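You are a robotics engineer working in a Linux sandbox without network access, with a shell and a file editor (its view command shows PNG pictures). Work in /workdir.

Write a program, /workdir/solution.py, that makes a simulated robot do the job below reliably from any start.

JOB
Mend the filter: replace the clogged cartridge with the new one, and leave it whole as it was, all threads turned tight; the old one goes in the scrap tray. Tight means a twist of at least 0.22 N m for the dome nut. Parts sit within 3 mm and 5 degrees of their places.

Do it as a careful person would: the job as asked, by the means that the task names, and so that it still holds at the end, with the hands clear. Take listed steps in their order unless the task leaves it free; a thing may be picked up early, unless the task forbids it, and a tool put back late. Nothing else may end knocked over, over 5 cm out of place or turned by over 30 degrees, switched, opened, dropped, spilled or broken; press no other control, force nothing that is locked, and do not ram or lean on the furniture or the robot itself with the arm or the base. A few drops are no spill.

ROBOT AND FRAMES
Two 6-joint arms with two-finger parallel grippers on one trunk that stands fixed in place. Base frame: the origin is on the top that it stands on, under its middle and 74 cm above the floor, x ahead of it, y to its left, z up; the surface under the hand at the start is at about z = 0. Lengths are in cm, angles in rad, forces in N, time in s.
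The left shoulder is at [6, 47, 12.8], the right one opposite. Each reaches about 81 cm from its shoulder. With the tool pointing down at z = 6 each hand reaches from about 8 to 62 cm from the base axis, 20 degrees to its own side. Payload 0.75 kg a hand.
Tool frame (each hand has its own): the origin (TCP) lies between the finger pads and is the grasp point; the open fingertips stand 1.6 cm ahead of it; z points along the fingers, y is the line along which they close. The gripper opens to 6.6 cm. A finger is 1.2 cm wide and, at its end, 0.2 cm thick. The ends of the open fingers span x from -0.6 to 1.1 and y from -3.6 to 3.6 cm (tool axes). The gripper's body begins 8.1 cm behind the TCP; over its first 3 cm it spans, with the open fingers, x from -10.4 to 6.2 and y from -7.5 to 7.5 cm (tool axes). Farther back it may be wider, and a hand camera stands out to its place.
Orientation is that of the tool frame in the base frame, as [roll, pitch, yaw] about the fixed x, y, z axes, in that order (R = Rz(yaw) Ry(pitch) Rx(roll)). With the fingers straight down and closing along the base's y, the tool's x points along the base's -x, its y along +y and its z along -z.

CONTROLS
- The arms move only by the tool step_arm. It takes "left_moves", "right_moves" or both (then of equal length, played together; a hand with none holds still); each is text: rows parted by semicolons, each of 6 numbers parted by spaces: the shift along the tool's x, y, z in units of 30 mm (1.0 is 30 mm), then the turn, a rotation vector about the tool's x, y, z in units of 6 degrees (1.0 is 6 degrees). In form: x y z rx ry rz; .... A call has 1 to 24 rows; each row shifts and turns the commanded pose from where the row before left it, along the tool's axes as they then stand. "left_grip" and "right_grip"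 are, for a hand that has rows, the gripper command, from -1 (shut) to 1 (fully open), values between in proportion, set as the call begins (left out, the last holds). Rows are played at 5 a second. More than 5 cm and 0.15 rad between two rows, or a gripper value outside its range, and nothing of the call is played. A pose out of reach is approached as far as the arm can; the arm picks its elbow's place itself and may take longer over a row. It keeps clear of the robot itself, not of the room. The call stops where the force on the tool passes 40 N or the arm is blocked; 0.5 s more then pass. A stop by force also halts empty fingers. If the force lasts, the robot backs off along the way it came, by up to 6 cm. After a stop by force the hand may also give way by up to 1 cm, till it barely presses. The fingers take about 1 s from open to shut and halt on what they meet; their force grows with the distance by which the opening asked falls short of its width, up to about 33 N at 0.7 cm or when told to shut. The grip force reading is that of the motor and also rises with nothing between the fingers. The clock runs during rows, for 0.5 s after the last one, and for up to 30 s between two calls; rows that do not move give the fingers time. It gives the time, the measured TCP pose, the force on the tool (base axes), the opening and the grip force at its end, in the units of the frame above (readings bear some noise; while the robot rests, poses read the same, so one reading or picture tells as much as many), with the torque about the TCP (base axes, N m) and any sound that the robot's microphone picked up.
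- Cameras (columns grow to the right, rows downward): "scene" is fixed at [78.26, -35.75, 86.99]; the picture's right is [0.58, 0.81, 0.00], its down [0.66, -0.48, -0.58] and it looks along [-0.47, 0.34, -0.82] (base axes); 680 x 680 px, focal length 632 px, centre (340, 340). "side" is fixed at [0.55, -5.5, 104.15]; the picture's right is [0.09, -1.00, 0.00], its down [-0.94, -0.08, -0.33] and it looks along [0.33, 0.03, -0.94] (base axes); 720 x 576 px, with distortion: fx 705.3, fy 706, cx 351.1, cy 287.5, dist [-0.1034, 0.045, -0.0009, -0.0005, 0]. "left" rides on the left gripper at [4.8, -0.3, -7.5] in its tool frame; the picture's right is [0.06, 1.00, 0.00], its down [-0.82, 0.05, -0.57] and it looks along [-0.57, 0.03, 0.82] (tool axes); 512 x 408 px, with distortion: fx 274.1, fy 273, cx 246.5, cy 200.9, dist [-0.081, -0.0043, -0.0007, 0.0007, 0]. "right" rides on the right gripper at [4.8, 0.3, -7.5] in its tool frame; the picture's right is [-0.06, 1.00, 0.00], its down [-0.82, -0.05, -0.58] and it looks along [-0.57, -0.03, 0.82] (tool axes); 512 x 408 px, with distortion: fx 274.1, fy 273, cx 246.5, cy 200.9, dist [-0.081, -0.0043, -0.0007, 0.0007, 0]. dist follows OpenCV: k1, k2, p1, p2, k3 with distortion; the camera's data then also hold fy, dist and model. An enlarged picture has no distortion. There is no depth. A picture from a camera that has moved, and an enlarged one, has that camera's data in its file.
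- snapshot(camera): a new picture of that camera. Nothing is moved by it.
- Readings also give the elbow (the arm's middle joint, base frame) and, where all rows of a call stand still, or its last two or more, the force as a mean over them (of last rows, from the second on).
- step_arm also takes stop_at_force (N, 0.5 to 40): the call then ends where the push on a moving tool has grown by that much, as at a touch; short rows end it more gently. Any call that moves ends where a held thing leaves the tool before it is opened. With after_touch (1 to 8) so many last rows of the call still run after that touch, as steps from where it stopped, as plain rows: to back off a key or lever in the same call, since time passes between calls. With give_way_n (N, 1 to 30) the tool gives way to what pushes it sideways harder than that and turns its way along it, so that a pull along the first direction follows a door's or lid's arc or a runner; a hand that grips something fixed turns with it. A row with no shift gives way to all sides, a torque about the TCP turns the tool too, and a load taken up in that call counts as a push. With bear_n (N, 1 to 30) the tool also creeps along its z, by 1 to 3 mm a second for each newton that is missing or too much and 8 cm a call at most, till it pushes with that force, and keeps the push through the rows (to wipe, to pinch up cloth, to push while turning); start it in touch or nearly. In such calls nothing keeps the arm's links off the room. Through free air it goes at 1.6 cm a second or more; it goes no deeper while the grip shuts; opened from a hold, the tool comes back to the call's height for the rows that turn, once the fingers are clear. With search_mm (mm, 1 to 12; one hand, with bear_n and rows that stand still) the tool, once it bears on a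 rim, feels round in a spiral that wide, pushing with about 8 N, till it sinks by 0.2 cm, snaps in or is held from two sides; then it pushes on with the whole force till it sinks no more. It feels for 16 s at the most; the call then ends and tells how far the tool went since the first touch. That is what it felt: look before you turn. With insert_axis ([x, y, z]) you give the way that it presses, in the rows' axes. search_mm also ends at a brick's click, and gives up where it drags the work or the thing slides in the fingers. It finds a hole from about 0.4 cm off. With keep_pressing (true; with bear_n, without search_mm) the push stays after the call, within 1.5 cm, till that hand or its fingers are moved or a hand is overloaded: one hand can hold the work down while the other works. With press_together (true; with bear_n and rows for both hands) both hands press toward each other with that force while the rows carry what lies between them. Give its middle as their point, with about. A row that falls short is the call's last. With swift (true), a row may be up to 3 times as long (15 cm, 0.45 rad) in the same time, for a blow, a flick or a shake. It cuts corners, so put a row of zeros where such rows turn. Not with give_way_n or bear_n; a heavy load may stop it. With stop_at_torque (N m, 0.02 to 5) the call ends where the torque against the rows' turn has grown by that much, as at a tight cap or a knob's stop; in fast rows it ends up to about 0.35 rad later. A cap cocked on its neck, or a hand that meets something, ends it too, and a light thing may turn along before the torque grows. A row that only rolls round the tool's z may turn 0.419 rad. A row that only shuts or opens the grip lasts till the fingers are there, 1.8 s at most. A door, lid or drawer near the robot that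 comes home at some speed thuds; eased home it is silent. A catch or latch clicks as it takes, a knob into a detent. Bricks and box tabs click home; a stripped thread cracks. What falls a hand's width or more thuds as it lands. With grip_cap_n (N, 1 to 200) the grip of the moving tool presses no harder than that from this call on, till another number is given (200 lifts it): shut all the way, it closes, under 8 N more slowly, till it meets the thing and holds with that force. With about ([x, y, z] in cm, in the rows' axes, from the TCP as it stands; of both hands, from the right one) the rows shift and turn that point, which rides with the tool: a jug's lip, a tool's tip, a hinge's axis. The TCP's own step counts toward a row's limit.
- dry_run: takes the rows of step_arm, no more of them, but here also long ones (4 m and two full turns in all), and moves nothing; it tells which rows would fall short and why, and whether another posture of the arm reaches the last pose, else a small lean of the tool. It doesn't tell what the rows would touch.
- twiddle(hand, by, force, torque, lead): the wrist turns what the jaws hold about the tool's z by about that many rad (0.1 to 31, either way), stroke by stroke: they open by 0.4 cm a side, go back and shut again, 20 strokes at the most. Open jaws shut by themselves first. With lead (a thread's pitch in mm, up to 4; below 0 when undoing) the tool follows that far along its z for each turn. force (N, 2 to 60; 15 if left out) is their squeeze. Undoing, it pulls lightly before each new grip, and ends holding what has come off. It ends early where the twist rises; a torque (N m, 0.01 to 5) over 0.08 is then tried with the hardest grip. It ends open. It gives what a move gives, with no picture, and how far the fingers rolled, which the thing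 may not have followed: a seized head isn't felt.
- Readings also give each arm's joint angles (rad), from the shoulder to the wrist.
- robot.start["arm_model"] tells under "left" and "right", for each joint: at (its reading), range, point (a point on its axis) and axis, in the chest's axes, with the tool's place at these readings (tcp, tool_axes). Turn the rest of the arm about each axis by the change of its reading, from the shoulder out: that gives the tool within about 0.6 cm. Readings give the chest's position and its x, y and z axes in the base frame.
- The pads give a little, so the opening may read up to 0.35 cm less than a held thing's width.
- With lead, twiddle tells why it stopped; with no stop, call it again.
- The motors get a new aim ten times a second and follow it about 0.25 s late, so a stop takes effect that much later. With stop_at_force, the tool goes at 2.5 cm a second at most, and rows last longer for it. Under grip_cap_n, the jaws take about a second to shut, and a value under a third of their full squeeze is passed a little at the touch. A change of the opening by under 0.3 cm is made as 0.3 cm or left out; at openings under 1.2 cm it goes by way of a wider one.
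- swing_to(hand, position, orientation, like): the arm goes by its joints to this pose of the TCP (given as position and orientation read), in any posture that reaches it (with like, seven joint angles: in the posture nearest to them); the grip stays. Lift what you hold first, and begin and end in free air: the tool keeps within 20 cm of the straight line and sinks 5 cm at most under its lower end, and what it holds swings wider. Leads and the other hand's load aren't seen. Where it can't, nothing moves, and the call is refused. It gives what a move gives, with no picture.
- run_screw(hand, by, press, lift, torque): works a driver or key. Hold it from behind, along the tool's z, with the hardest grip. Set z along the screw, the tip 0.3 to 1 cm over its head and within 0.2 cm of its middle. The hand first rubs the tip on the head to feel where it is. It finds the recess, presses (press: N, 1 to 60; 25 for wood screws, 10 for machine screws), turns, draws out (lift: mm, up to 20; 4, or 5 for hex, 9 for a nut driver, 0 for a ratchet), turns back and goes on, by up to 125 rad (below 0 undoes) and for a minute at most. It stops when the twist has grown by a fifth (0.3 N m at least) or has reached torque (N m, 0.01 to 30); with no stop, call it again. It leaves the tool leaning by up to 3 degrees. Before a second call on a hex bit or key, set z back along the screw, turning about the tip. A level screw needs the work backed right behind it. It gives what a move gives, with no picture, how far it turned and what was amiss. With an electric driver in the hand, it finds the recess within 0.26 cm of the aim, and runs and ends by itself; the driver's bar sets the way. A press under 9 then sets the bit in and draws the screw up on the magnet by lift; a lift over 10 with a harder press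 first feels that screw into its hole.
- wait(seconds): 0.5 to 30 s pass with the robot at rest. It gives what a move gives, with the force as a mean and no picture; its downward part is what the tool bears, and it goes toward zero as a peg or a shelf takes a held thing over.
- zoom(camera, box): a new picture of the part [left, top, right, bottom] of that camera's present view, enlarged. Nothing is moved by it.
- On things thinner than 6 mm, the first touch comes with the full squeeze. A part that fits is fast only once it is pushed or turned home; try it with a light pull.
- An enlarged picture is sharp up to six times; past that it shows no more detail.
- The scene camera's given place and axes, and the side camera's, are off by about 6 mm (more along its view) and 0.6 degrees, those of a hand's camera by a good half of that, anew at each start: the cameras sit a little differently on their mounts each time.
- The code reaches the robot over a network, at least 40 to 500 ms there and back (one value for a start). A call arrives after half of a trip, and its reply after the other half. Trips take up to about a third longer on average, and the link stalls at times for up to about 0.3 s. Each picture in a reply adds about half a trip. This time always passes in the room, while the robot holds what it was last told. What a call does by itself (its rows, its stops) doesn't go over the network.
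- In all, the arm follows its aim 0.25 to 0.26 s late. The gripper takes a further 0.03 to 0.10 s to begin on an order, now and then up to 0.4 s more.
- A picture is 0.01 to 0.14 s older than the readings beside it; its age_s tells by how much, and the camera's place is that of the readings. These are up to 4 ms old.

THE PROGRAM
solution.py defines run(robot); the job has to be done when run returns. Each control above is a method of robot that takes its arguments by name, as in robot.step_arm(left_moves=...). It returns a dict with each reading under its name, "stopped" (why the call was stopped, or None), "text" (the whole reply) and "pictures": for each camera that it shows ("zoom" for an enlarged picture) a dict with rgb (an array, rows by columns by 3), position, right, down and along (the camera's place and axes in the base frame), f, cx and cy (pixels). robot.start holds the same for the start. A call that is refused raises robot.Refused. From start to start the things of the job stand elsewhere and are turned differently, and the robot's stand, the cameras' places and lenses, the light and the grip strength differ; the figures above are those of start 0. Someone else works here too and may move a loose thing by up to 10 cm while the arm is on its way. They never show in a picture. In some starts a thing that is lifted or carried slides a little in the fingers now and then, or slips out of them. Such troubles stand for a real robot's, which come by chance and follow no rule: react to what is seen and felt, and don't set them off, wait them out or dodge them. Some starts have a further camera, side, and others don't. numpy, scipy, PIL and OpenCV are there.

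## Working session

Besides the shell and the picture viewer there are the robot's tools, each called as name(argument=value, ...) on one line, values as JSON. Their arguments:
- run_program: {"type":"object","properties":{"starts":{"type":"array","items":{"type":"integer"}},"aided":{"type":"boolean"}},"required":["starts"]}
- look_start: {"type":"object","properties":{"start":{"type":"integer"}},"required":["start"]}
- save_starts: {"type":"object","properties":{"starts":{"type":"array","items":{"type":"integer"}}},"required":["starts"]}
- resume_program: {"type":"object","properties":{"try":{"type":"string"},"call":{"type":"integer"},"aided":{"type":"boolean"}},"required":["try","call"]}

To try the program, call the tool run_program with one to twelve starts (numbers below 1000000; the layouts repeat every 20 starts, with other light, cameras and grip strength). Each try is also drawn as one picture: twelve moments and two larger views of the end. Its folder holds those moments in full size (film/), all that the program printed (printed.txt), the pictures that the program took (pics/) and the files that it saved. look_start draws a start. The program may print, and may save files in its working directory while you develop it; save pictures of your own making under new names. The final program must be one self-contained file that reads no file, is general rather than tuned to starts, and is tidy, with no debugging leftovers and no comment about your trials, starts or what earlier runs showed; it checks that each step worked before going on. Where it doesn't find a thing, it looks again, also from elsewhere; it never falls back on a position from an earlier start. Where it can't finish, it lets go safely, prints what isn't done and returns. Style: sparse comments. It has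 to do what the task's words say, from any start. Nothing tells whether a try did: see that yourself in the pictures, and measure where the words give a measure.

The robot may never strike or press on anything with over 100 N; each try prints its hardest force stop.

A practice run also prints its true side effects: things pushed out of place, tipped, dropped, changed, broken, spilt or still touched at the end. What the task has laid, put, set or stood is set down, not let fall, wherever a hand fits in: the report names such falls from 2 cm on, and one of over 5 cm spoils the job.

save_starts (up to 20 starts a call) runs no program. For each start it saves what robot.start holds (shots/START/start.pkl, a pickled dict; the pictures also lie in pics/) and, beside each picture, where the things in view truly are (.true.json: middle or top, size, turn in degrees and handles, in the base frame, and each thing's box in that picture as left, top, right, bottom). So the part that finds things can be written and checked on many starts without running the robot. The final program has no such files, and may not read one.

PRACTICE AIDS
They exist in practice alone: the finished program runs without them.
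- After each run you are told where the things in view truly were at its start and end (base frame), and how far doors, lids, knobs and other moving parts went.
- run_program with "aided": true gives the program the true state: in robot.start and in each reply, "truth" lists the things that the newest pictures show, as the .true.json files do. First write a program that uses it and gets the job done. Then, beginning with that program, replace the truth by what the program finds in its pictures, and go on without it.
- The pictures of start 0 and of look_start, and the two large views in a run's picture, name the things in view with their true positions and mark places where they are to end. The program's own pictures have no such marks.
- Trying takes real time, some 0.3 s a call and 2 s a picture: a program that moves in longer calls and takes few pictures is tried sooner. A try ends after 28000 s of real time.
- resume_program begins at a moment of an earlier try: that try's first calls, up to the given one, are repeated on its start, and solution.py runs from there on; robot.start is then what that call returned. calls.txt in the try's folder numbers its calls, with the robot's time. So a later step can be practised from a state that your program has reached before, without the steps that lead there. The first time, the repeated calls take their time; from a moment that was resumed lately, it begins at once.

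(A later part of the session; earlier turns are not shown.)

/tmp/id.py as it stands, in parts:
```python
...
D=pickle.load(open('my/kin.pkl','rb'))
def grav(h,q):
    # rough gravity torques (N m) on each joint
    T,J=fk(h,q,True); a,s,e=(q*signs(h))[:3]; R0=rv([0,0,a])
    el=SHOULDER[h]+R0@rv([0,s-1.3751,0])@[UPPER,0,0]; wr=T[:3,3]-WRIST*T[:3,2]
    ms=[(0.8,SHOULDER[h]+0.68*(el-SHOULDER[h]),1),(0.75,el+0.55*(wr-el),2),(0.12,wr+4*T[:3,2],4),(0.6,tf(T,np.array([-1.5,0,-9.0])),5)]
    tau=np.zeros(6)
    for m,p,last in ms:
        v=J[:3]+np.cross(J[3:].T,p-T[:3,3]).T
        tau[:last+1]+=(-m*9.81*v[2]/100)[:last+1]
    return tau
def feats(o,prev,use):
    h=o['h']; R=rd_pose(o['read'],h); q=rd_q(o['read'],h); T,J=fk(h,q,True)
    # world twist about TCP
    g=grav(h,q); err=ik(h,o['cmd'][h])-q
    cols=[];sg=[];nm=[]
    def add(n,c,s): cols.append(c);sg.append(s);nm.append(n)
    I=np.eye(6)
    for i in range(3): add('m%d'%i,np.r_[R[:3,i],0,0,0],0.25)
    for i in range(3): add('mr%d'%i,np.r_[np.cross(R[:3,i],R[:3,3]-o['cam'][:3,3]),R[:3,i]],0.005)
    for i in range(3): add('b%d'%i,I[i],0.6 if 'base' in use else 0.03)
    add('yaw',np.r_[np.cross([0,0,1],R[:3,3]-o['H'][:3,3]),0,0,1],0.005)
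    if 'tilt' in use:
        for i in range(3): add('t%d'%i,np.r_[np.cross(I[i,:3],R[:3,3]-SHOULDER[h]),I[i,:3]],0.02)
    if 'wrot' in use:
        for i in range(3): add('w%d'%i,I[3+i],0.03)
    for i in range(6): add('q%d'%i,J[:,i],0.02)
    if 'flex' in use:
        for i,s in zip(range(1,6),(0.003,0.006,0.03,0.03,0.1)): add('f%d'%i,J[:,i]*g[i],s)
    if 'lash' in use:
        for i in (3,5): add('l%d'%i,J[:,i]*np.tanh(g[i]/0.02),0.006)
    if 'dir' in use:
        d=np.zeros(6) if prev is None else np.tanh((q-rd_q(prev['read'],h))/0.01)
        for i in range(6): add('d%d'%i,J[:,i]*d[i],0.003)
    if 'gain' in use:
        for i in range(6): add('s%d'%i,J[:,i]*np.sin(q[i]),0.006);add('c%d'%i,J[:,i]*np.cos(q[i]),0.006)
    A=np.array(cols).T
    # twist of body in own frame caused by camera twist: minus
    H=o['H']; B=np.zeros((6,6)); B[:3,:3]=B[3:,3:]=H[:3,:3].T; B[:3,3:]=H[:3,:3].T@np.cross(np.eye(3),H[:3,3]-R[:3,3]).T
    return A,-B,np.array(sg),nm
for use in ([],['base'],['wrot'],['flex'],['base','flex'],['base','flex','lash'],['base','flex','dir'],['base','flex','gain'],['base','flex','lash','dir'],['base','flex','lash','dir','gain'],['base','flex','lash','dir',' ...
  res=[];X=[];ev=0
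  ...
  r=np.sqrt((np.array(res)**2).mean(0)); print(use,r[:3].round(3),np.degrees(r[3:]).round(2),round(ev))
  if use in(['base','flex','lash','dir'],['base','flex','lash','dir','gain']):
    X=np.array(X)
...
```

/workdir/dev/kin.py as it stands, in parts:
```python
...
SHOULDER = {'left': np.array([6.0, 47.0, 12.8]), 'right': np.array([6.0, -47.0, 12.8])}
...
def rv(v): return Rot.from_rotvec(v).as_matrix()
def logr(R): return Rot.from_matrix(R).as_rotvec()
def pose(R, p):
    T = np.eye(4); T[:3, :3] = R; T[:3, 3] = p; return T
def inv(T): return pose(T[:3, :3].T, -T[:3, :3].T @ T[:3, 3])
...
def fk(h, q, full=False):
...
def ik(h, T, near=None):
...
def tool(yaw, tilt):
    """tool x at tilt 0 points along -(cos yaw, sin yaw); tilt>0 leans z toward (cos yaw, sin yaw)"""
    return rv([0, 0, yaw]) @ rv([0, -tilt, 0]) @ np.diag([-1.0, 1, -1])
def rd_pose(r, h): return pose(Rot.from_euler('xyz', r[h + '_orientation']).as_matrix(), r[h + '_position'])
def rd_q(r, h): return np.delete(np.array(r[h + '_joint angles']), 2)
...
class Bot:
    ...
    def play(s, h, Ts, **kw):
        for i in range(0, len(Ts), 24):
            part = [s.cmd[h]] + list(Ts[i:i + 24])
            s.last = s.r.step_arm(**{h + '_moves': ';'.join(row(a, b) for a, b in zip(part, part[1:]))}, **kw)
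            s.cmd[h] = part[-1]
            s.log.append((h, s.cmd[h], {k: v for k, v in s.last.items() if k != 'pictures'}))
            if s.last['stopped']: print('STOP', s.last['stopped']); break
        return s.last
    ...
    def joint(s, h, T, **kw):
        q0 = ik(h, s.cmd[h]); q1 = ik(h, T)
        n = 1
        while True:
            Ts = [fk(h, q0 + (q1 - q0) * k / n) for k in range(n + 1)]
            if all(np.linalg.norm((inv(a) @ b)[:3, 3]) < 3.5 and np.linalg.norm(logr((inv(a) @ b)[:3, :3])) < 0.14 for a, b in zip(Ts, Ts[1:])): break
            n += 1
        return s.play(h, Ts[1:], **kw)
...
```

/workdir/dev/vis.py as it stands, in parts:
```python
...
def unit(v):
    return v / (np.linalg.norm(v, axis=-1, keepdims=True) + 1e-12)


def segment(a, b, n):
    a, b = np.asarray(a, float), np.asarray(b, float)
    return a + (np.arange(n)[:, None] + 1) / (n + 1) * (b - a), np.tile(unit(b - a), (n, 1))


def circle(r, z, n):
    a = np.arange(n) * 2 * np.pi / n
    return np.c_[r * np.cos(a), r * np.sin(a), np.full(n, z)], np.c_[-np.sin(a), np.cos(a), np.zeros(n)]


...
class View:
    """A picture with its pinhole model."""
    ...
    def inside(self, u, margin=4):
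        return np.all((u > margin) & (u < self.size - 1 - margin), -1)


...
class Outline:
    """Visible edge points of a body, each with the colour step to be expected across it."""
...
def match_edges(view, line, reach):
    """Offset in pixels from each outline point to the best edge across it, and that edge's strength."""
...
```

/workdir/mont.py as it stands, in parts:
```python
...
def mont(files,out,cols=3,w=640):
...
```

```bash
cd /workdir && python3 - <<'E'
s=open('/tmp/id.py').read()
s=s.replace("    for i in range(6): add('q%d'%i,J[:,i],0.02)\n","""    for i in range(6): add('q%d'%i,J[:,i],0.02 if 'spin' not in use else 0.006)
    if 'spin' in use:
        for i in range(3 if 'all' not in use else 0,6): add('r%d'%i,J[:,i]*[0,0,0,1,1,1],0.03)
""")
s=s.replace("for use in ([],","for use in ([],['base'],['spin'],['spin','all'],['spin','base'],['spin','flex'],['spin','flex','dir'],['spin','flex','base'],['spin','flex','gain']) or ([],").replace("if use in(","if use in(['spin','flex'],['spin'],")
open('/tmp/id.py','w').write(s)
E
python3 /tmp/id.py
```

```text
[] [0.049 0.035 0.061] [0.16 0.18 0.27] 3744
['base'] [0.047 0.034 0.056] [0.16 0.18 0.27] 3392
['spin'] [0.05  0.036 0.058] [0.16 0.18 0.27] 3842
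    m0 [ 0.06  0.4  -1.01  0.19  0.29  0.1  -0.06 -0.01  0.01 -0.45  0.46 -0.  ]
    m1 [ 0.21 -0.05  0.04 -0.18 -0.05 -0.15 -0.22 -0.19 -0.34 -0.17 -0.21 -0.27]
    m2 [-0.04 -0.57  0.65 -0.45 -0.65 -0.02  0.18 -0.18  0.4   0.93 -0.58  0.31]
    mr0 [ 0.02 -0.57 -0.04  0.3   0.22 -0.3   0.47 -0.15  0.16  0.23  0.44 -0.42]
    mr1 [ 0.08  0.36  0.51  0.4   0.8   0.26 -0.27 -0.31  0.32  0.49  0.92 -0.32]
    mr2 [-0.11  0.03  0.13 -0.03 -0.01  0.13  0.12  0.02 -0.01  0.01  0.03  0.14]
    b0 [-0.03 -0.01  0.03 -0.01 -0.02 -0.    0.04 -0.01  0.    0.03 -0.04  0.04]
    b1 [ 0.03  0.01 -0.04 -0.01  0.01 -0.03 -0.07 -0.02  0.    0.02  0.05  0.06]
    b2 [-0.02  0.    0.    0.01 -0.01  0.    0.    0.01 -0.02  0.03 -0.02  0.02]
    yaw [ 0.76 -0.48 -1.04 -0.36  1.2   0.84 -2.27 -1.25 -0.61  1.3   1.12  0.49]
    q0 [ 2.08  1.64 -0.08  0.06  2.3  -0.18  0.4  -0.02  0.5  -2.31  1.52 -0.6 ]
    q1 [ 0.53  0.36  0.49  0.06  0.45  0.31  1.2  -0.31  0.93 -0.23  0.77 -0.05]
    q2 [-0.89 -0.12 -0.29 -0.01  0.01 -0.21 -0.73  0.   -0.63  0.25 -0.67 -0.51]
    q3 [-4.5  -2.39 -2.8   0.97 -4.16 -0.01 -4.95  1.37 -2.09  2.27 -0.97 -0.87]
    q4 [-0.5  -2.29  0.92 -0.76 -2.66  1.31  0.8  -0.76  0.64  3.04 -1.65  1.68]
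    q5 [ 0.09  0.03 -0.15 -0.1  -0.05  0.14 -0.2  -0.11  0.1  -0.05  0.04  0.11]
    r3 [ 0.33 -0.28 -1.43  0.69 -0.92  0.36 -2.79  1.41 -1.27  0.34  1.23 -0.06]
    r4 [ 0.07  0.26  1.56 -0.35  0.94  0.28  2.29 -0.72  0.86  1.17 -2.26  1.5 ]
    r5 [ 2.33  0.86 -3.66 -2.57 -1.17  3.4  -5.03 -2.86  2.6  -1.24  1.08  2.87]
['spin', 'all'] [0.049 0.035 0.058] [0.16 0.17 0.27] 3852
['spin', 'base'] [0.048 0.035 0.054] [0.16 0.18 0.27] 3788
['spin', 'flex'] [0.049 0.033 0.055] [0.14 0.16 0.27] 3801
    m0 [ 0.02  0.38 -1.03  0.17  0.27  0.07 -0.09 -0.03 -0.02 -0.46  0.43 -0.02]
    m1 [ 0.21 -0.04  0.04 -0.18 -0.05 -0.15 -0.22 -0.19 -0.34 -0.17 -0.2  -0.27]
    m2 [ 0.12 -0.46  0.7  -0.37 -0.54  0.14  0.34 -0.08  0.55  0.99 -0.44  0.37]
    mr0 [ 0.03 -0.57 -0.05  0.3   0.23 -0.31  0.46 -0.15  0.17  0.24  0.47 -0.4 ]
    mr1 [ 0.16  0.43  0.56  0.45  0.83  0.33 -0.17 -0.25  0.41  0.53  0.95 -0.24]
    mr2 [-0.11  0.04  0.12 -0.03  0.01  0.12  0.16  0.   -0.01  0.01  0.02  0.15]
    b0 [-0.03 -0.02  0.02 -0.01 -0.02 -0.    0.03 -0.02 -0.    0.02 -0.03  0.02]
    b1 [ 0.03 -0.01 -0.02 -0.02  0.01 -0.03 -0.04 -0.03  0.01  0.    0.03  0.02]
    b2 [ 0.    0.02  0.01  0.02  0.    0.02  0.02  0.02  0.    0.03 -0.    0.03]
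    yaw [ 0.85 -0.53 -1.01 -0.37  1.26  0.74 -2.15 -1.28 -0.52  1.25  1.12  0.42]
    q0 [ 2.12  1.72  0.02  0.13  2.3  -0.14  0.52  0.06  0.59 -2.22  1.47 -0.45]
    q1 [ 0.27  0.57  0.77  0.01  0.18  0.02  1.43 -0.39  0.87 -0.   -0.2   0.56]
    q2 [-0.29  0.01 -0.26 -0.05 -0.05 -0.03 -0.69 -0.11 -0.12 -0.5   0.17 -0.78]
    q3 [-4.61 -2.62 -3.06  0.78 -4.16 -0.14 -5.25  1.16 -2.3   1.99 -0.82 -1.26]
    q4 [-0.49 -2.29  0.97 -0.77 -2.73  1.22  0.78 -0.79  0.62  3.02 -1.81  1.71]
    q5 [ 0.09  0.03 -0.15 -0.1  -0.05  0.13 -0.2  -0.11  0.1  -0.05  0.04  0.12]
    r3 [ 0.4  -0.1  -1.19  0.86 -0.96  0.43 -2.57  1.59 -1.11  0.58  1.08  0.3 ]
    r4 [ 0.22  0.4   1.59 -0.28  1.14  0.52  2.54 -0.6   1.02  1.28 -2.15  1.6 ]
    r5 [ 2.17  0.8  -3.64 -2.55 -1.28  3.28 -5.1  -2.85  2.49 -1.22  0.96  2.89]
    f1 [ 0.01 -0.05 -0.04 -0.    0.01  0.   -0.07 -0.01 -0.02 -0.04  0.09 -0.08]
    f2 [-0.2  -0.08 -0.06 -0.01  0.02 -0.06 -0.07  0.01 -0.19  0.19 -0.19 -0.  ]
    f3 [1.53 1.02 0.27 0.28 1.12 1.38 1.58 0.51 1.33 0.4  0.83 0.54]
    f4 [1.16 0.89 0.68 0.72 0.49 0.98 1.19 0.78 1.27 0.33 0.97 0.82]
    f5 [-1.26 -1.76 -0.16 -1.2  -0.46 -1.13 -0.72 -1.87 -0.23  0.73  0.15 -0.95]
['spin', 'flex', 'dir'] [0.046 0.031 0.053] [0.14 0.15 0.28] 3933
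['spin', 'flex', 'base'] [0.049 0.033 0.053] [0.14 0.16 0.27] 3739
['spin', 'flex', 'gain'] [0.039 0.026 0.051] [0.13 0.15 0.27] 3537
```

```bash
cd /workdir && cat > /tmp/fing.py <<'E'
for f in ('kin','vis','dbg'): exec(open(f'dev/{f}.py').read())
from scipy.optimize import least_squares
M0=[0.01,0.35,-1.02,0.15,0.25,0.06,-0.09,-0.05,-0.02,-0.47,0.4,-0.02]; M1=[0.19,-0.04,0.04,-0.18,-0.06,-0.13,-0.22,-0.2,-0.35,-0.17,-0.21,-0.26]
R0=np.array([-0.06,-0.56,-0.04,0.31,0.2,-0.26,0.49,-0.09,0.16,0.23,0.42,-0.35])/100; R1=np.array([0.19,0.5,0.54,0.52,0.86,0.37,-0.17,-0.19,0.44,0.5,1.03,-0.26])/100
g0=dict(a=0.6,b=-0.6,za=1.6,zb=1.6,yi=0.0,t=0.2,c=-1.0,e=0.0,d=1.0,g=1.3)
gs=dict(a=0.3,b=0.3,za=0.03,zb=0.03,yi=0.1,t=0.1,c=0.5,e=0.2,d=0.5,g=0.7)
def pts(g,w):
    a,b,za,zb,yi,t,c,e,d,gg=g; X=[];D=[]
    for s in(-1,1):
        V=np.array([[d,w/2+gg,-1.5],[a,w/2+yi+t,za],[a,w/2+yi,za],[b,w/2+yi,zb],[c,w/2+e,-1.5]])*[1,s,1]
        for (i,j),n in (((0,1),14),((1,2),2),((2,3),8),((3,4),14)):
            x,dd=segment(V[i],V[j],n); X.append(x); D.append(dd*s)
    return np.concatenate(X),np.concatenate(D)
class L: pass
hands=[]
for st in (25,28,33,34,22,21):
    P=pickle.load(open(f'runs/010_start{st}/data.pkl','rb'))['pics']
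    for h in SHOULDER:
        hands.append([(View(p['pic']),inv(rd_pose(p['read'],h)),p['read'][h+'_opening']) for p in P if p['cam']==h and p['tag'] in('fingers','top -11 0 20','top -7 0 25')])
def T_of(v,Ri,m):
    M=Ri@v.T; return inv(pose(rv(m[3:])@M[:3,:3],M[:3,3]+m[:3]))
g=np.array(list(g0.values())); m=np.array([[M0[i],M1[i],0,R0[i],R1[i],0] for i in range(12)]); mp=m.copy()
for reach in (30,24,16,10,6,4,3):
    obs=[];ims=[]
    for k,H in enumerate(hands):
        for v,Ri,w in H:
            X,D=pts(g,w); T=T_of(v,Ri,m[k]); u=v.px(tf(T,X)); al=unit(v.px(tf(T,X+0.01*D))-u)
            l=Outline.__new__(Outline); l.u=u; l.n=np.c_[al[:,1],-al[:,0]]; l.step=np.ones((len(u),3))/3
            off,s=match_edges(v,l,reach); ok=(s>2)&v.inside(u)
            obs.append((k,v,Ri,w,u+off[:,None]*l.n,l.n,ok))
            if reach==3 and k in(2,5,9):
                im=v.rgb[:,:,::-1].copy()
                for uu,o in zip(u,ok&(abs(off)<1)): cv2.circle(im,tuple(np.round(uu*16).astype(int)),18,(0,255,0) if o else(0,0,255),-1,cv2.LINE_AA,4)
                ims.append(im)
    def res(x):
        gg=x[:10]; mm=x[10:].reshape(12,6)
        r=[((v.px(tf(T_of(v,Ri,mm[k]),pts(gg,w)[0]))-u)*n).sum(1)[ok]/(reach/3) for k,v,Ri,w,u,n,ok in obs]
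        r=np.concatenate(r); r=np.sign(r)*np.sqrt(np.log1p(r*r))
        return np.r_[r,(gg-list(g0.values()))/list(gs.values()),((mm-mp)/[0.05,0.05,0.4,0.002,0.002,0.005]).ravel()]
    o=least_squares(res,np.r_[g,m.ravel()],max_nfev=4); g=o.x[:10]; m=o.x[10:].reshape(12,6)
    print(reach,dict(zip(g0,g.round(3).tolist())),np.median(abs(o.fun)),len(o.fun))
print((m-mp).T); print(m.T)
mont(ims,'my/a.png',5,400)
E
time python3 /tmp/fing.py
```

```text
30 {'a': 0.757, 'b': -0.258, 'za': 1.633, 'zb': 1.569, 'yi': 0.013, 't': 0.235, 'c': -1.179, 'e': 0.223, 'd': 1.314, 'g': 1.482} 0.19329502304582985 4092
24 {'a': 0.777, 'b': -0.222, 'za': 1.606, 'zb': 1.597, 'yi': -0.005, 't': 0.194, 'c': -1.287, 'e': 0.285, 'd': 1.28, 'g': 1.779} 0.16295757399262678 4039
16 {'a': 0.787, 'b': -0.216, 'za': 1.606, 'zb': 1.595, 'yi': -0.006, 't': 0.183, 'c': -1.327, 'e': 0.3, 'd': 1.295, 'g': 1.783} 0.2034784725778202 3912
10 {'a': 0.791, 'b': -0.216, 'za': 1.605, 'zb': 1.596, 'yi': -0.006, 't': 0.179, 'c': -1.33, 'e': 0.302, 'd': 1.311, 'g': 1.745} 0.2779304839890909 3844
6 {'a': 0.797, 'b': -0.212, 'za': 1.603, 'zb': 1.599, 'yi': -0.007, 't': 0.174, 'c': -1.332, 'e': 0.304, 'd': 1.343, 'g': 1.679} 0.3553286496626814 3766
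4 {'a': 0.804, 'b': -0.205, 'za': 1.599, 'zb': 1.602, 'yi': -0.008, 't': 0.168, 'c': -1.328, 'e': 0.303, 'd': 1.371, 'g': 1.624} 0.39342161845330736 3653
3 {'a': 0.807, 'b': -0.201, 'za': 1.598, 'zb': 1.603, 'yi': -0.008, 't': 0.165, 'c': -1.326, 'e': 0.303, 'd': 1.381, 'g': 1.608} 0.42502953518209047 3475
[[ 0.058  0.05  -0.065 -0.046  0.062  0.022 -0.057  0.013  0.049 -0.056  0.014 -0.061]
 [ 0.073  0.06   0.048  0.065 -0.049 -0.091  0.08   0.032 -0.095  0.014 -0.001  0.011]
 [-0.028 -0.666  0.629 -0.494 -0.643 -0.111  0.195 -0.261  0.422  0.802 -0.219  0.081]
 [-0.001  0.002 -0.     0.002 -0.002 -0.001  0.002  0.003 -0.002  0.001  0.001  0.001]
 [ 0.001  0.     0.001 -0.001  0.    -0.001 -0.001  0.001 -0.     0.     0.    -0.001]
 [ 0.002  0.008 -0.002  0.006 -0.003  0.     0.005  0.001 -0.004  0.007  0.001 -0.002]]
[[ 0.068  0.4   -1.085  0.104  0.312  0.082 -0.147 -0.037  0.029 -0.526  0.414 -0.081]
 [ 0.263  0.02   0.088 -0.115 -0.109 -0.221 -0.14  -0.168 -0.445 -0.156 -0.211 -0.249]
 [-0.028 -0.666  0.629 -0.494 -0.643 -0.111  0.195 -0.261  0.422  0.802 -0.219  0.081]
 [-0.002 -0.004 -0.     0.005 -0.    -0.004  0.007  0.002 -0.001  0.003  0.005 -0.002]
 [ 0.003  0.005  0.006  0.005  0.009  0.003 -0.003 -0.001  0.004  0.005  0.011 -0.004]
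 [ 0.002  0.008 -0.002  0.006 -0.003  0.     0.005  0.001 -0.004  0.007  0.001 -0.002]]
real	0m24.696s
user	0m26.849s
sys	0m0.230s
```

View /workdir/my/a.png

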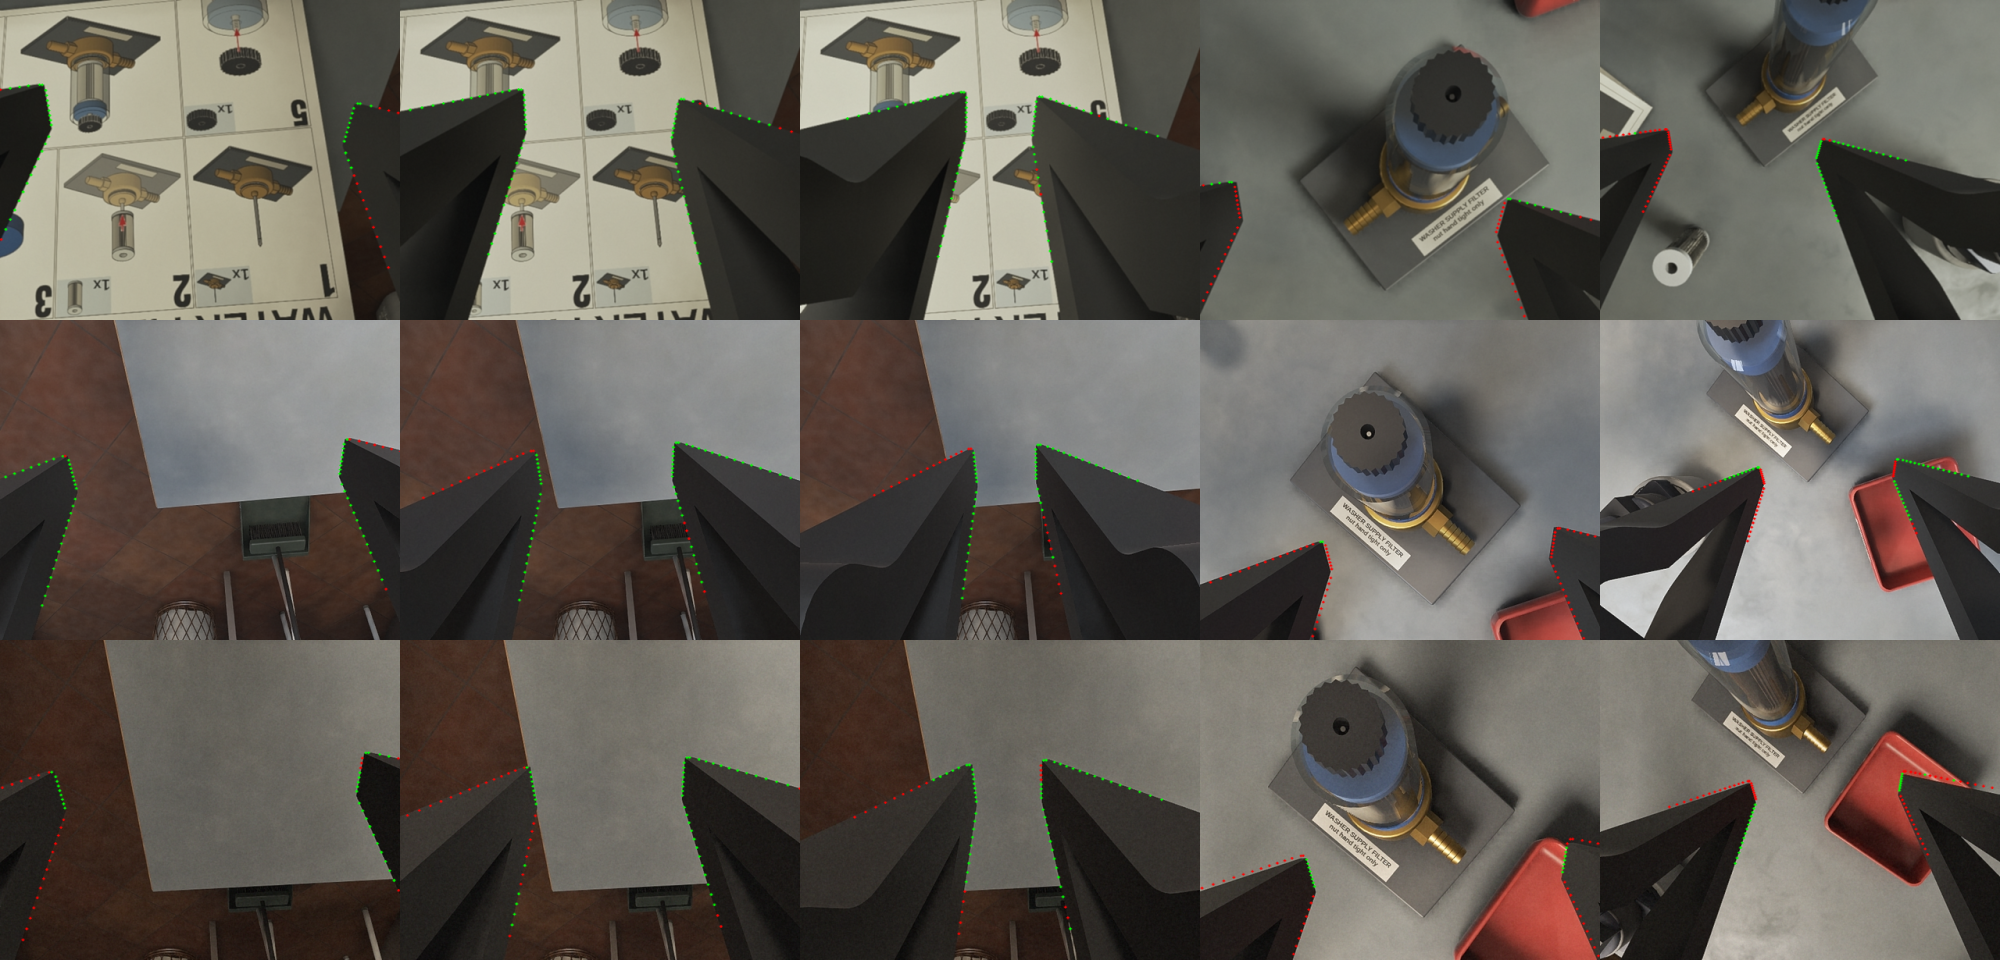

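```bash
cd /workdir && cat > /tmp/d.py <<'E'
for f in ('kin','vis','dbg'): exec(open(f'dev/{f}.py').read())
for st in (22,33):
    P=pickle.load(open(f'runs/010_start{st}/data.pkl','rb'))['pics']
    M0=None
    for p in P:
        if p['cam']!='right': continue
        q=p['pic']; M=inv(rd_pose(p['read'],'right'))@pose(Rot.from_matrix(np.c_[q['right'],q['down'],q['along']]).as_matrix(),q['position'])
        if M0 is None: M0=M
        print(p['tag'],M[:3,3],np.degrees(logr(M[:3,:3]@M0[:3,:3].T)).round(2),q['f'],q['cx'],q['cy'],q['rgb'].shape,p['read']['right_opening'])
    break
print(open('runs/010_start22/calls.txt').read()[:1500])
E
python3 /tmp/d.py
```

```text
fingers [ 4.863  0.288 -7.38 ] [0. 0. 0.] 526.2 257.3 263.7 (410, 512, 3) 6.59
fingers [ 4.863  0.288 -7.38 ] [-0. -0.  0.] 526.2 257.3 263.7 (410, 512, 3) 3.31
fingers [ 4.863  0.288 -7.38 ] [-0.   -0.01  0.  ] 526.2 257.3 263.7 (410, 512, 3) 1.48
full [ 4.863  0.288 -7.38 ] [-0.   -0.02  0.01] 210.9 239.4 197.3 (410, 512, 3) 6.59
snap [ 4.863  0.288 -7.38 ] [-0.   -0.02  0.01] 274.1 246.5 200.9 (408, 512, 3) 6.59
top 0 0 27 [ 4.736  0.233 -7.348] [0.   0.01 0.07] 535.2 248.9 267.7 (410, 512, 3) 6.59
top 0 0 20 [ 4.723  0.229 -7.34 ] [-0.01 -0.01 -0.01] 437.4 249.2 251.6 (410, 512, 3) 6.59
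top 0 0 27 [ 4.737  0.244 -7.363] [ 0.03 -0.02  0.06] 538.2 249.7 260.7 (410, 512, 3) 6.59
top 0 0 31 [ 4.737  0.25  -7.364] [ 0.01 -0.03  0.04] 590.7 248.2 265.5 (410, 512, 3) 6.59
top 0 0 27 [ 4.712  0.25  -7.379] [ 0.02 -0.    0.03] 521.8 248.9 264.2 (410, 512, 3) 6.59
top 7 0 25 [ 4.743  0.246 -7.384] [ 0.03 -0.01  0.02] 485.7 202.2 142.2 (410, 512, 3) 6.59
top 0 0 27 [ 4.767  0.227 -7.362] [-0.06 -0.01  0.04] 521.8 248.9 264.2 (410, 512, 3) 6.59
top -7 0 25 [ 4.759  0.289 -7.373] [0.03 0.04 0.02] 444.2 294.6 360.4 (410, 512, 3) 6.59
top 0 0 27 [ 4.706  0.224 -7.369] [0.01 0.03 0.04] 535.8 244.6 261.4 (410, 512, 3) 6.59
top 0 5 25 [ 4.737  0.244 -7.385] [0.03 0.03 0.08] 498.4 167.6 290.9 (410, 512, 3) 6.59
top 0 0 27 [ 4.739  0.246 -7.392] [-0.01  0.1   0.04] 528.9 250.1 262.9 (410, 512, 3) 6.59
top 0 -5 25 [ 4.754  0.231 -7.386] [-0.   -0.    0.03] 503.8 327.5 227.2 (410, 512, 3) 6.59
top 0 0 27 [ 4.727  0.214 -7.388] [-0.06  0.02  0.04] 528.6 245.9 264.9 (410, 512, 3) 6.59
top -11 0 20 [ 4.732  0.246 -7.386] [-0.04  0.05  0.08] 256.9 284.2 230.2 (410, 512, 3) 6.59
topyaw [ 4.715  0.276 -7.41 ] [0.06 0.08 0.05] 605.0 246.7 265.7 (410, 512, 3) 6.59
tilt8 [ 4.712  0.254 -7.4  ] [0.07 0.05 0.02] 479.3 239.8 143.4 (410, 512, 3) 6.59
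tilt3 [ 4.775  0.252 -7.376] [-0.02  0.03  0.07] 424.0 256.5 341.3 (410, 512, 3) 6.59
vert 0.08 -2.6 [ 4.759  0.255 -7.365] [ 0.02  0.03 -0.02] 355.2 240.2 295.1 (410, 512, 3) 6.59
vert 0.08 -1.3 [ 4.78   0.293 -7.382] [0.04 0.02 0.02] 298.9 228.5 256.5 (410, 512, 3) 6.59
vert 0.08 0.0 [ 4.79   0.329 -7.362] [0.13 0.01 0.03] 280.3 282.6 244.8 (410, 512, 3) 6.59
vert 0.08 1.3 [ 4.867  0.3   -7.339] [ 0.09 -0.08 -0.03] 375.6 300.1 312.5 (410, 512, 3) 6.59
vert 0.08 2.6 [ 4.821  0.263 -7.365] [-0.04  0.05  0.03] 388.3 262.6 318.8 (410, 512, 3) 6.59
vert 0.08 0.0 [ 4.807  0.335 -7.343] [ 0.01 -0.04  0.09] 282.9 281.9 246.2 (410, 512, 3) 6.59
1 3.0 s step_arm
2 6.5 s step_arm
3 7.4 s step_arm
4 7.5 s zoom
5 8.8 s step_arm
6 9.0 s zoom
7 10.2 s step_arm
8 10.3 s zoom
9 11.9 s step_arm
10 12.0 s zoom
11 12.2 s snapshot
12 15.9 s step_arm
13 20.9 s step_arm
14 21.9 s step_arm
15 22.1 s zoom
16 23.4 s step_arm
17 24.5 s step_arm
18 24.6 s zoom
19 26.0 s step_arm
20 27.1 s step_arm
21 27.2 s zoom
22 28.4 s step_arm
23 29.4 s step_arm
24 29.6 s zoom
25 30.7 s step_arm
26 31.8 s step_arm
27 31.9 s zoom
28 33.4 s step_arm
29 34.5 s step_arm
30 34.6 s zoom
31 36.1 s step_arm
32 37.2 s step_arm
33 37.4 s zoom
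34 38.7 s step_arm
35 39.8 s step_arm
36 39.9 s zoom
37 41.4 s step_arm
38 42.4 s step_arm
39 42.5 s zoom
40 43.7 s step_arm
41 44.7 s step_arm
42 44.9 s zoom
43 46.0 s step_arm
44 47.0 s step_arm
45 47.2 s zoom
46 48.3 s step_arm
47 49.4 s step_arm
48 49.6 s zoom
49 50.7 s step_arm
50 51.8 s step_arm
51 51.9 s zoom
52 53.7 s step_arm
53 54.7 s step_arm
54 54.9 s zoom
55 56.4 s step_arm
56 57.9 s step_arm
57 58.9 s step_arm
58 59.0 s zoom
59 60.6 s step_arm
60 61.6 s step_arm
61 61.8 s zoom
62 63.3 s step_arm
63 64.4 s step_arm
64 64.5 s zoom
65 65.9 s step_arm
66 66.9 s step_arm
67 67.0 s zoom
68 69.8 s step_arm
69 70.8 s step_arm
70 71.0 s zoom
71 73.7 s step_arm
72 74.8 s step_arm
73 74.9 s zoom
74 77.7 s step_arm
75 78.8 s step_arm
76 78.9 s zoom
77 81.7 s step_arm
78 82.7 s step_arm
79 82.8 s zoom
80 87.4 s step_arm
81 88.4 s step_arm
82 88.6 s zoom
83 90.3 s step_arm
84 93.8 s step_arm
85 94.6 s step_arm
86 94.8 
```

```bash
cd /workdir && python3 - <<'E'
s=open('/tmp/id.py').read()
s=s.replace("for use in ([],['base'],['spin']","for use in (['base'],['base','flex'],['base','flex','dir']) or ([],['base'],['spin']")
open('/tmp/id3.py','w').write(s)
s=s.replace("def grav","""M={}
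for o in D:
    k=(o['st'],o['h']); R=rd_pose(o['read'],o['h']); M.setdefault(k,inv(R)@o['cam']); o['cam']=R@M[k]
def grav""")
open('/tmp/id4.py','w').write(s)
E
python3 /tmp/id3.py; python3 /tmp/id4.py
cat > /tmp/e.py <<'E'
exec(open('/tmp/id.py').read().split('def feats')[0])
for st in (25,28,33,34,22,21):
    L=pickle.load(open(f'runs/010_start{st}/data.pkl','rb'))['log']
    for h in SHOULDER:
        l=[(ik(h,c),rd_q(r,h)) for hh,c,r in L if hh==h]
        rows=[]
        for i in range(2,len(l)):
            if np.allclose(l[i][0],l[i-1][0]) and not np.allclose(l[i-1][0],l[i-2][0]):
                rows.append((l[i][0]-l[i][1],l[i][0]-l[i-2][0],grav(h,l[i][1]),l[i][1]-l[i-1][1]))
        E,Dq,G,creep=map(np.array,zip(*rows))
        out=[]
        for j in range(6):
            k=abs(Dq[:,j])>0.04; A=np.c_[np.sign(Dq[k,j]),G[k,j]] if j in(1,2) else np.c_[np.sign(Dq[k,j]),G[k,j]+1e-9]
            x=np.linalg.lstsq(A,E[k,j],rcond=1e-6)[0]; out.append('%5.1f %5.1f (%3.1f)'%(x[0]*1e3,x[1]*1e3,(E[k,j]-A@x).std()*1e3))
        print(st,h[0],' | '.join(out),abs(creep).max(0)*1e3)
print(np.c_[E*1e3,Dq,G].round(2))
E
python3 /tmp/e.py
```

```text
['base'] [0.047 0.034 0.056] [0.16 0.18 0.27] 3392
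['base', 'flex'] [0.047 0.032 0.054] [0.14 0.16 0.27] 3345
['base', 'flex', 'dir'] [0.043 0.03  0.051] [0.13 0.15 0.27] 3473
['base'] [0.048 0.033 0.056] [0.17 0.17 0.27] 3472
['base', 'flex'] [0.048 0.031 0.054] [0.14 0.15 0.27] 3417
['base', 'flex', 'dir'] [0.044 0.029 0.052] [0.14 0.15 0.27] 3560
25 l   1.1   0.0 (2.3) |  12.4  -0.6 (2.5) |  10.4  -8.7 (4.4) |   1.5   7.4 (2.1) |   7.7  67.9 (8.4) |   4.9 1940.2 (5.6) [0. 4. 5. 4. 4. 2.]
25 r   0.3   0.0 (2.4) |  12.3  -0.7 (2.4) |  10.3  -8.2 (5.4) |   2.1  36.5 (2.8) |   8.1  65.5 (6.6) |   2.1 -1640.4 (4.4) [2. 4. 7. 4. 4. 2.]
28 l   1.4   0.0 (2.4) |  12.2  -0.6 (3.2) |  10.8  -8.3 (5.6) |   2.2  13.8 (2.3) |   7.5  60.3 (7.2) |   4.1 587.8 (4.1) [2. 4. 7. 4. 8. 5.]
28 r   1.3   0.0 (2.5) |  15.5  -0.6 (8.0) |  12.8  -8.1 (14.1) |   3.2   8.2 (3.3) |   9.8  49.6 (11.5) |   4.5 -1219.0 (3.5) [2. 4. 8. 3. 4. 3.]
33 l   1.4   0.0 (1.6) |  12.7  -1.8 (3.0) |  10.1  -6.6 (5.0) |   3.0  21.0 (1.2) |   6.0  51.1 (6.9) |   2.4 -1569.7 (2.1) [2. 3. 5. 4. 4. 6.]
33 r   0.9   0.0 (2.2) |  12.0  -0.7 (2.9) |   8.5  -7.8 (4.8) |   1.9  14.5 (2.6) |   5.8  43.7 (6.2) |   4.1 -690.0 (3.4) [0. 4. 8. 5. 9. 3.]
34 l   0.9   0.0 (1.6) |  10.1  -1.1 (2.3) |   8.1  -6.5 (3.5) |   3.4  14.4 (3.3) |   5.4  40.8 (4.7) |   4.4 -931.8 (3.4) [3. 4. 7. 3. 7. 2.]
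34 r  -0.6   0.0 (2.0) |  14.1  -1.2 (3.1) |  10.4  -7.9 (6.5) |   0.9  -7.6 (1.4) |   6.8  65.1 (6.9) |   3.8 2187.1 (3.0) [2. 2. 7. 4. 4. 4.]
22 l   0.7   0.0 (1.1) |  12.1  -1.1 (2.5) |   9.0  -7.6 (4.0) |   3.4  13.6 (1.7) |   6.2  51.4 (5.0) |   3.9 1745.4 (2.6) [0. 4. 6. 4. 6. 5.]
22 r  -0.3   0.0 (1.4) |  15.9  -0.5 (4.9) |  13.2  -9.5 (10.5) |   1.9   6.8 (3.2) |   9.4  78.5 (8.1) |   4.2 -379.1 (3.8) [2. 3. 7. 5. 7. 2.]
21 l  -0.2   0.0 (2.6) |  14.6  -1.0 (4.1) |  11.1  -7.6 (8.9) |   2.4  25.6 (2.4) |   8.8  62.2 (8.1) |   3.1 -425.3 (3.9) [ 2.  4.  8.  7. 11.  7.]
21 r  -0.3   0.0 (2.8) |  13.7  -1.1 (4.6) |  11.3  -8.7 (7.8) |   0.8   3.6 (3.9) |   7.3  59.1 (7.1) |   3.1 295.8 (4.8) [1. 4. 8. 4. 6. 7.]
[[  0.89   2.64 -35.5   -1.74  11.49   0.91   0.08   0.29  -0.23  -0.22  -0.12  -2.69   0.     6.09   3.55   0.11   0.23   0.  ]
 [  2.89  -1.94 -14.93  -5.92   6.9    8.88   0.    -0.     0.24  -0.03  -0.23   0.06   0.     6.1    3.54   0.11   0.23   0.  ]
 [  0.89   0.64 -39.5   -1.74  16.49   0.91   0.     0.    -0.24   0.03   0.23  -0.06   0.     6.1    3.55   0.11   0.23   0.  ]
 [  0.89  10.01 -49.4   -1.67  23.47  -1.94   0.     0.03  -0.18   0.01   0.15  -0.03   0.     6.16   3.47   0.11   0.23   0.  ]
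 [  0.89 -13.36 -34.5   -5.74  13.49   2.91   0.    -0.03   0.18  -0.01  -0.15   0.03   0.     6.18   3.54   0.11   0.22   0.  ]
 [ -3.33  10.56 -54.49  -0.84  23.86  -3.99  -0.01   0.3   -0.4    0.01   0.1   -0.03   0.     7.51   3.51   0.11   0.23   0.  ]
 [  2.89 -25.36 -14.5   -5.74   6.49   3.91   0.01  -0.3    0.4   -0.01  -0.1    0.03   0.     6.24   3.54   0.11   0.22   0.  ]
 [  2.5  -18.85 -18.16  -4.94  10.12   2.92   0.02  -0.25   0.39  -0.02  -0.14   0.05   0.     4.8    3.55   0.11   0.22   0.  ]
 [ -3.11   9.64 -42.5    0.26  16.49  -1.09  -0.02   0.25  -0.39   0.02   0.14  -0.05   0.     6.06   3.55   0.11   0.23   0.  ]
 [ -3.     5.21 -22.3   -4.17   8.02  -0.     0.12   0.02   0.04  -0.06  -0.03   0.13   0.     6.18   3.55   0.14   0.22   0.  ]
 [  0.89 -11.36 -32.5    0.26  15.49  -1.09  -0.12  -0.02  -0.04   0.06   0.03  -0.13   0.     6.17   3.55   0.11   0.22   0.  ]
 [  5.64 -19.26 -14.96  -3.43   6.51   7.09  -0.12  -0.01   0.08   0.05  -0.09  -0.11   0.     6.17   3.57   0.08   0.23   0.  ]
 [  0.89  -9.36 -35.5   -5.74  15.49   5.91   0.12   0.01  -0.08  -0.05   0.09   0.11   0.     6.16   3.55   0.11   0.22   0.  ]
 [  0.49 -13.53 -14.39   2.57   4.29  -2.16   0.03  -0.36   0.69  -0.06  -0.31   0.12   0.     4.02   3.47   0.12   0.21   0.  ]
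 [ -0.92  -1.53 -31.17  -1.53  11.13  -0.01   0.08   0.11  -0.12  -0.2    0.19   0.52   0.     6.57   3.47   0.22   0.13   0.  ]
 [ -5.75 -19.85 -22.86   7.86  10.25 -15.86  -0.03  -0.24   0.45  -0.07  -0.59  -0.27   0.     5.55   3.65   0.2    0.31   0.  ]
 [ -4.22   4.15 -39.52   4.26  17.96   0.39  -0.08   0.27  -0.49   0.38   0.62  -0.32   0.     6.67   3.43   0.05   0.1    0.  ]
 [ -1.85  12.04 -54.32   2.    27.87   6.    -0.04   0.28  -0.46   0.12   0.46   0.14   0.     7.65   3.16  -0.04  -0.09   0.  ]
 [ -1.85   8.04 -50.32   2.    27.87   7.     0.     0.     0.     0.     0.     1.3    0.     7.77   3.26  -0.08   0.01   0.  ]
 [ -1.85   8.04 -50.32  -0.    27.87   9.     0.     0.     0.    -0.     0.     1.3    0.     7.83   3.33  -0.     0.08   0.  ]
 [ -0.85   1.04 -43.32   0.    24.87   5.     0.     0.     0.     0.     0.     1.3    0.     7.79   3.26   0.08   0.01  -0.  ]
 [ -0.85   1.04 -59.32   2.    34.87   5.     0.     0.     0.    -0.    -0.     1.3    0.     7.7    3.17   0.05  -0.09  -0.  ]
 [ -0.85  -3.96 -27.32   2.    10.87  -3.     0.     0.     0.     0.     0.    -2.6    0.     7.87   3.31   0.     0.07  -0.  ]]
```

```bash
cd /workdir && cat > dev/e7.py <<'E'
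def run(robot):
    b=Bot(robot); h='right'
    for k in SHOULDER: b.cmd[k]=pose(tool(0,0),b.cmd[k][:3,3]+[0,0,0.85])
    az=0.25; e=np.array([np.cos(az),np.sin(az),0]); X=SHOULDER[h]*[1,1,0]+50*e
    b.joint(h,pose(tool(az,0.4),X-10*e+[0,0,30]))
    T=pose(tool(az+np.pi-0.35,-0.52),X+[0,0,20]); b.joint(h,T); q0=ik(h,T); out=[]
    def go(tag,*dqs,**kw):
        b.play(h,[fk(h,q0+d) for d in dqs],**kw); out.append((tag,dqs[-1],rd_q(b.last,h)-q0,np.r_[b.last[h+'_ft_force'],b.last[h+'_ft_torque']],b.last['t']))
    B=np.array([.002,.012,.008,.003,.004,.003])*[1,1,-1,1,1,1]
    for k in list(range(0,10))+list(range(10,-10,-1))+list(range(-10,5)): go('stair',B*k*0.3)
    z=np.zeros(6)
    for s in (1,-1):
        go('far',s*B*4); go('fast',z); go('rest',z,z,z,z,z)
        go('far',s*B*4); go('slow',*[s*B*k for k in np.linspace(4,0,12)])
        go('roll',*[np.eye(6)[5]*k for k in (.02,-.02,.02,-.02,0)])
        go('dith',*[-s*B*a*(-1)**i for i,a in enumerate((1.4,1.25,1.1,0.95,0.8,0.6)) for _ in range(2)],z)
        go('far',s*B*4); go('slow',*[s*B*k for k in np.linspace(4,0,12)])
        go('dith1',*[-s*B*a*(-1)**i for i,a in enumerate(np.linspace(2,0.4,12))],z)
        go('far',s*B*4); go('slow',*[s*B*k for k in np.linspace(4,0,12)])
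        go('grip',z,right_grip=0.7); go('grip',z,right_grip=1.0); go('grip',z,right_grip=0.0); go('grip',z,right_grip=1.0)
    for k in list(range(0,10))+list(range(10,-6,-1))+list(range(-6,1)): go('z%d'%k,ik(h,pose(T[:3,:3],T[:3,3]+[0,0,0.4*k]))-q0)
    pickle.dump((q0,out),open('out.pkl','wb'))
E
cat dev/kin.py dev/e7.py > solution.py
```

```text
(no output)
```

run_program(starts=[28,34])

```text
start 28: the program ran to its end; ended at 143 s after 112 calls; force stops 0; side effects: none; picture: runs/011_start28/film.png
truly, at the start (base frame, cm): filter head middle [25.5, 2.0, 8.0], turned -98.0 degrees; new cartridge middle [20.7, 24.9, 4.0], turned -112.0 degrees; pressure disc middle [25.5, 2.0, 13.4], turned -98.0 degrees; filter dome middle [25.5, 2.0, 9.4], turned -98.0 degrees; dome nut middle [25.5, 2.0, 15.4], turned -98.0 degrees; clogged cartridge middle [25.5, 2.0, 8.8], turned -98.0 degrees; scrap top [30.4, -20.8, 0.4], turned -119.0 degrees; scrap tray middle [30.4, -20.8, 1.8], turned -119.0 degrees; filter leaflet middle [43.8, 37.4, 13.3], turned -84.0 degrees
truly, at the end (base frame, cm): filter head middle [25.5, 2.0, 8.0], turned -98.0 degrees; new cartridge middle [20.7, 24.9, 4.0], turned -112.0 degrees; pressure disc middle [25.5, 2.0, 13.4], turned -98.0 degrees; filter dome middle [25.5, 2.0, 9.4], turned -98.0 degrees; dome nut middle [25.5, 2.0, 15.4], turned -98.0 degrees; clogged cartridge middle [25.5, 2.0, 8.8], turned -98.0 degrees; scrap top [30.4, -20.8, 0.4], turned -119.0 degrees; scrap tray middle [30.4, -20.8, 1.8], turned -119.0 degrees; filter leaflet middle [43.8, 37.4, 13.3], turned -84.0 degrees

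start 34: the program ran to its end; ended at 157 s after 112 calls; force stops 0; side effects: none; picture: runs/011_start34/film.png
truly, at the start (base frame, cm): filter head middle [20.9, 2.8, 8.0], turned -87.0 degrees; new cartridge middle [17.8, 17.6, 4.0], turned -104.0 degrees; pressure disc middle [20.9, 2.8, 13.4], turned -87.0 degrees; filter dome middle [20.9, 2.8, 9.4], turned -87.0 degrees; dome nut middle [20.9, 2.8, 15.4], turned -87.0 degrees; clogged cartridge middle [20.9, 2.8, 8.8], turned -87.0 degrees; scrap top [23.6, -31.0, 0.4], turned -93.0 degrees; filter leaflet middle [40.8, 23.8, 13.3], turned -84.0 degrees; scrap tray middle [23.6, -31.0, 1.8], turned -93.0 degrees
truly, at the end (base frame, cm): filter head middle [20.9, 2.8, 8.0], turned -87.0 degrees; new cartridge middle [17.8, 17.6, 4.0], turned -104.0 degrees; pressure disc middle [20.9, 2.8, 13.4], turned -87.0 degrees; filter dome middle [20.9, 2.8, 9.4], turned -87.0 degrees; dome nut middle [20.9, 2.8, 15.4], turned -87.0 degrees; clogged cartridge middle [20.9, 2.8, 8.8], turned -87.0 degrees; scrap top [23.6, -31.0, 0.4], turned -93.0 degrees; filter leaflet middle [40.8, 23.8, 13.3], turned -84.0 degrees; scrap tray middle [23.6, -31.0, 1.8], turned -93.0 degrees
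```

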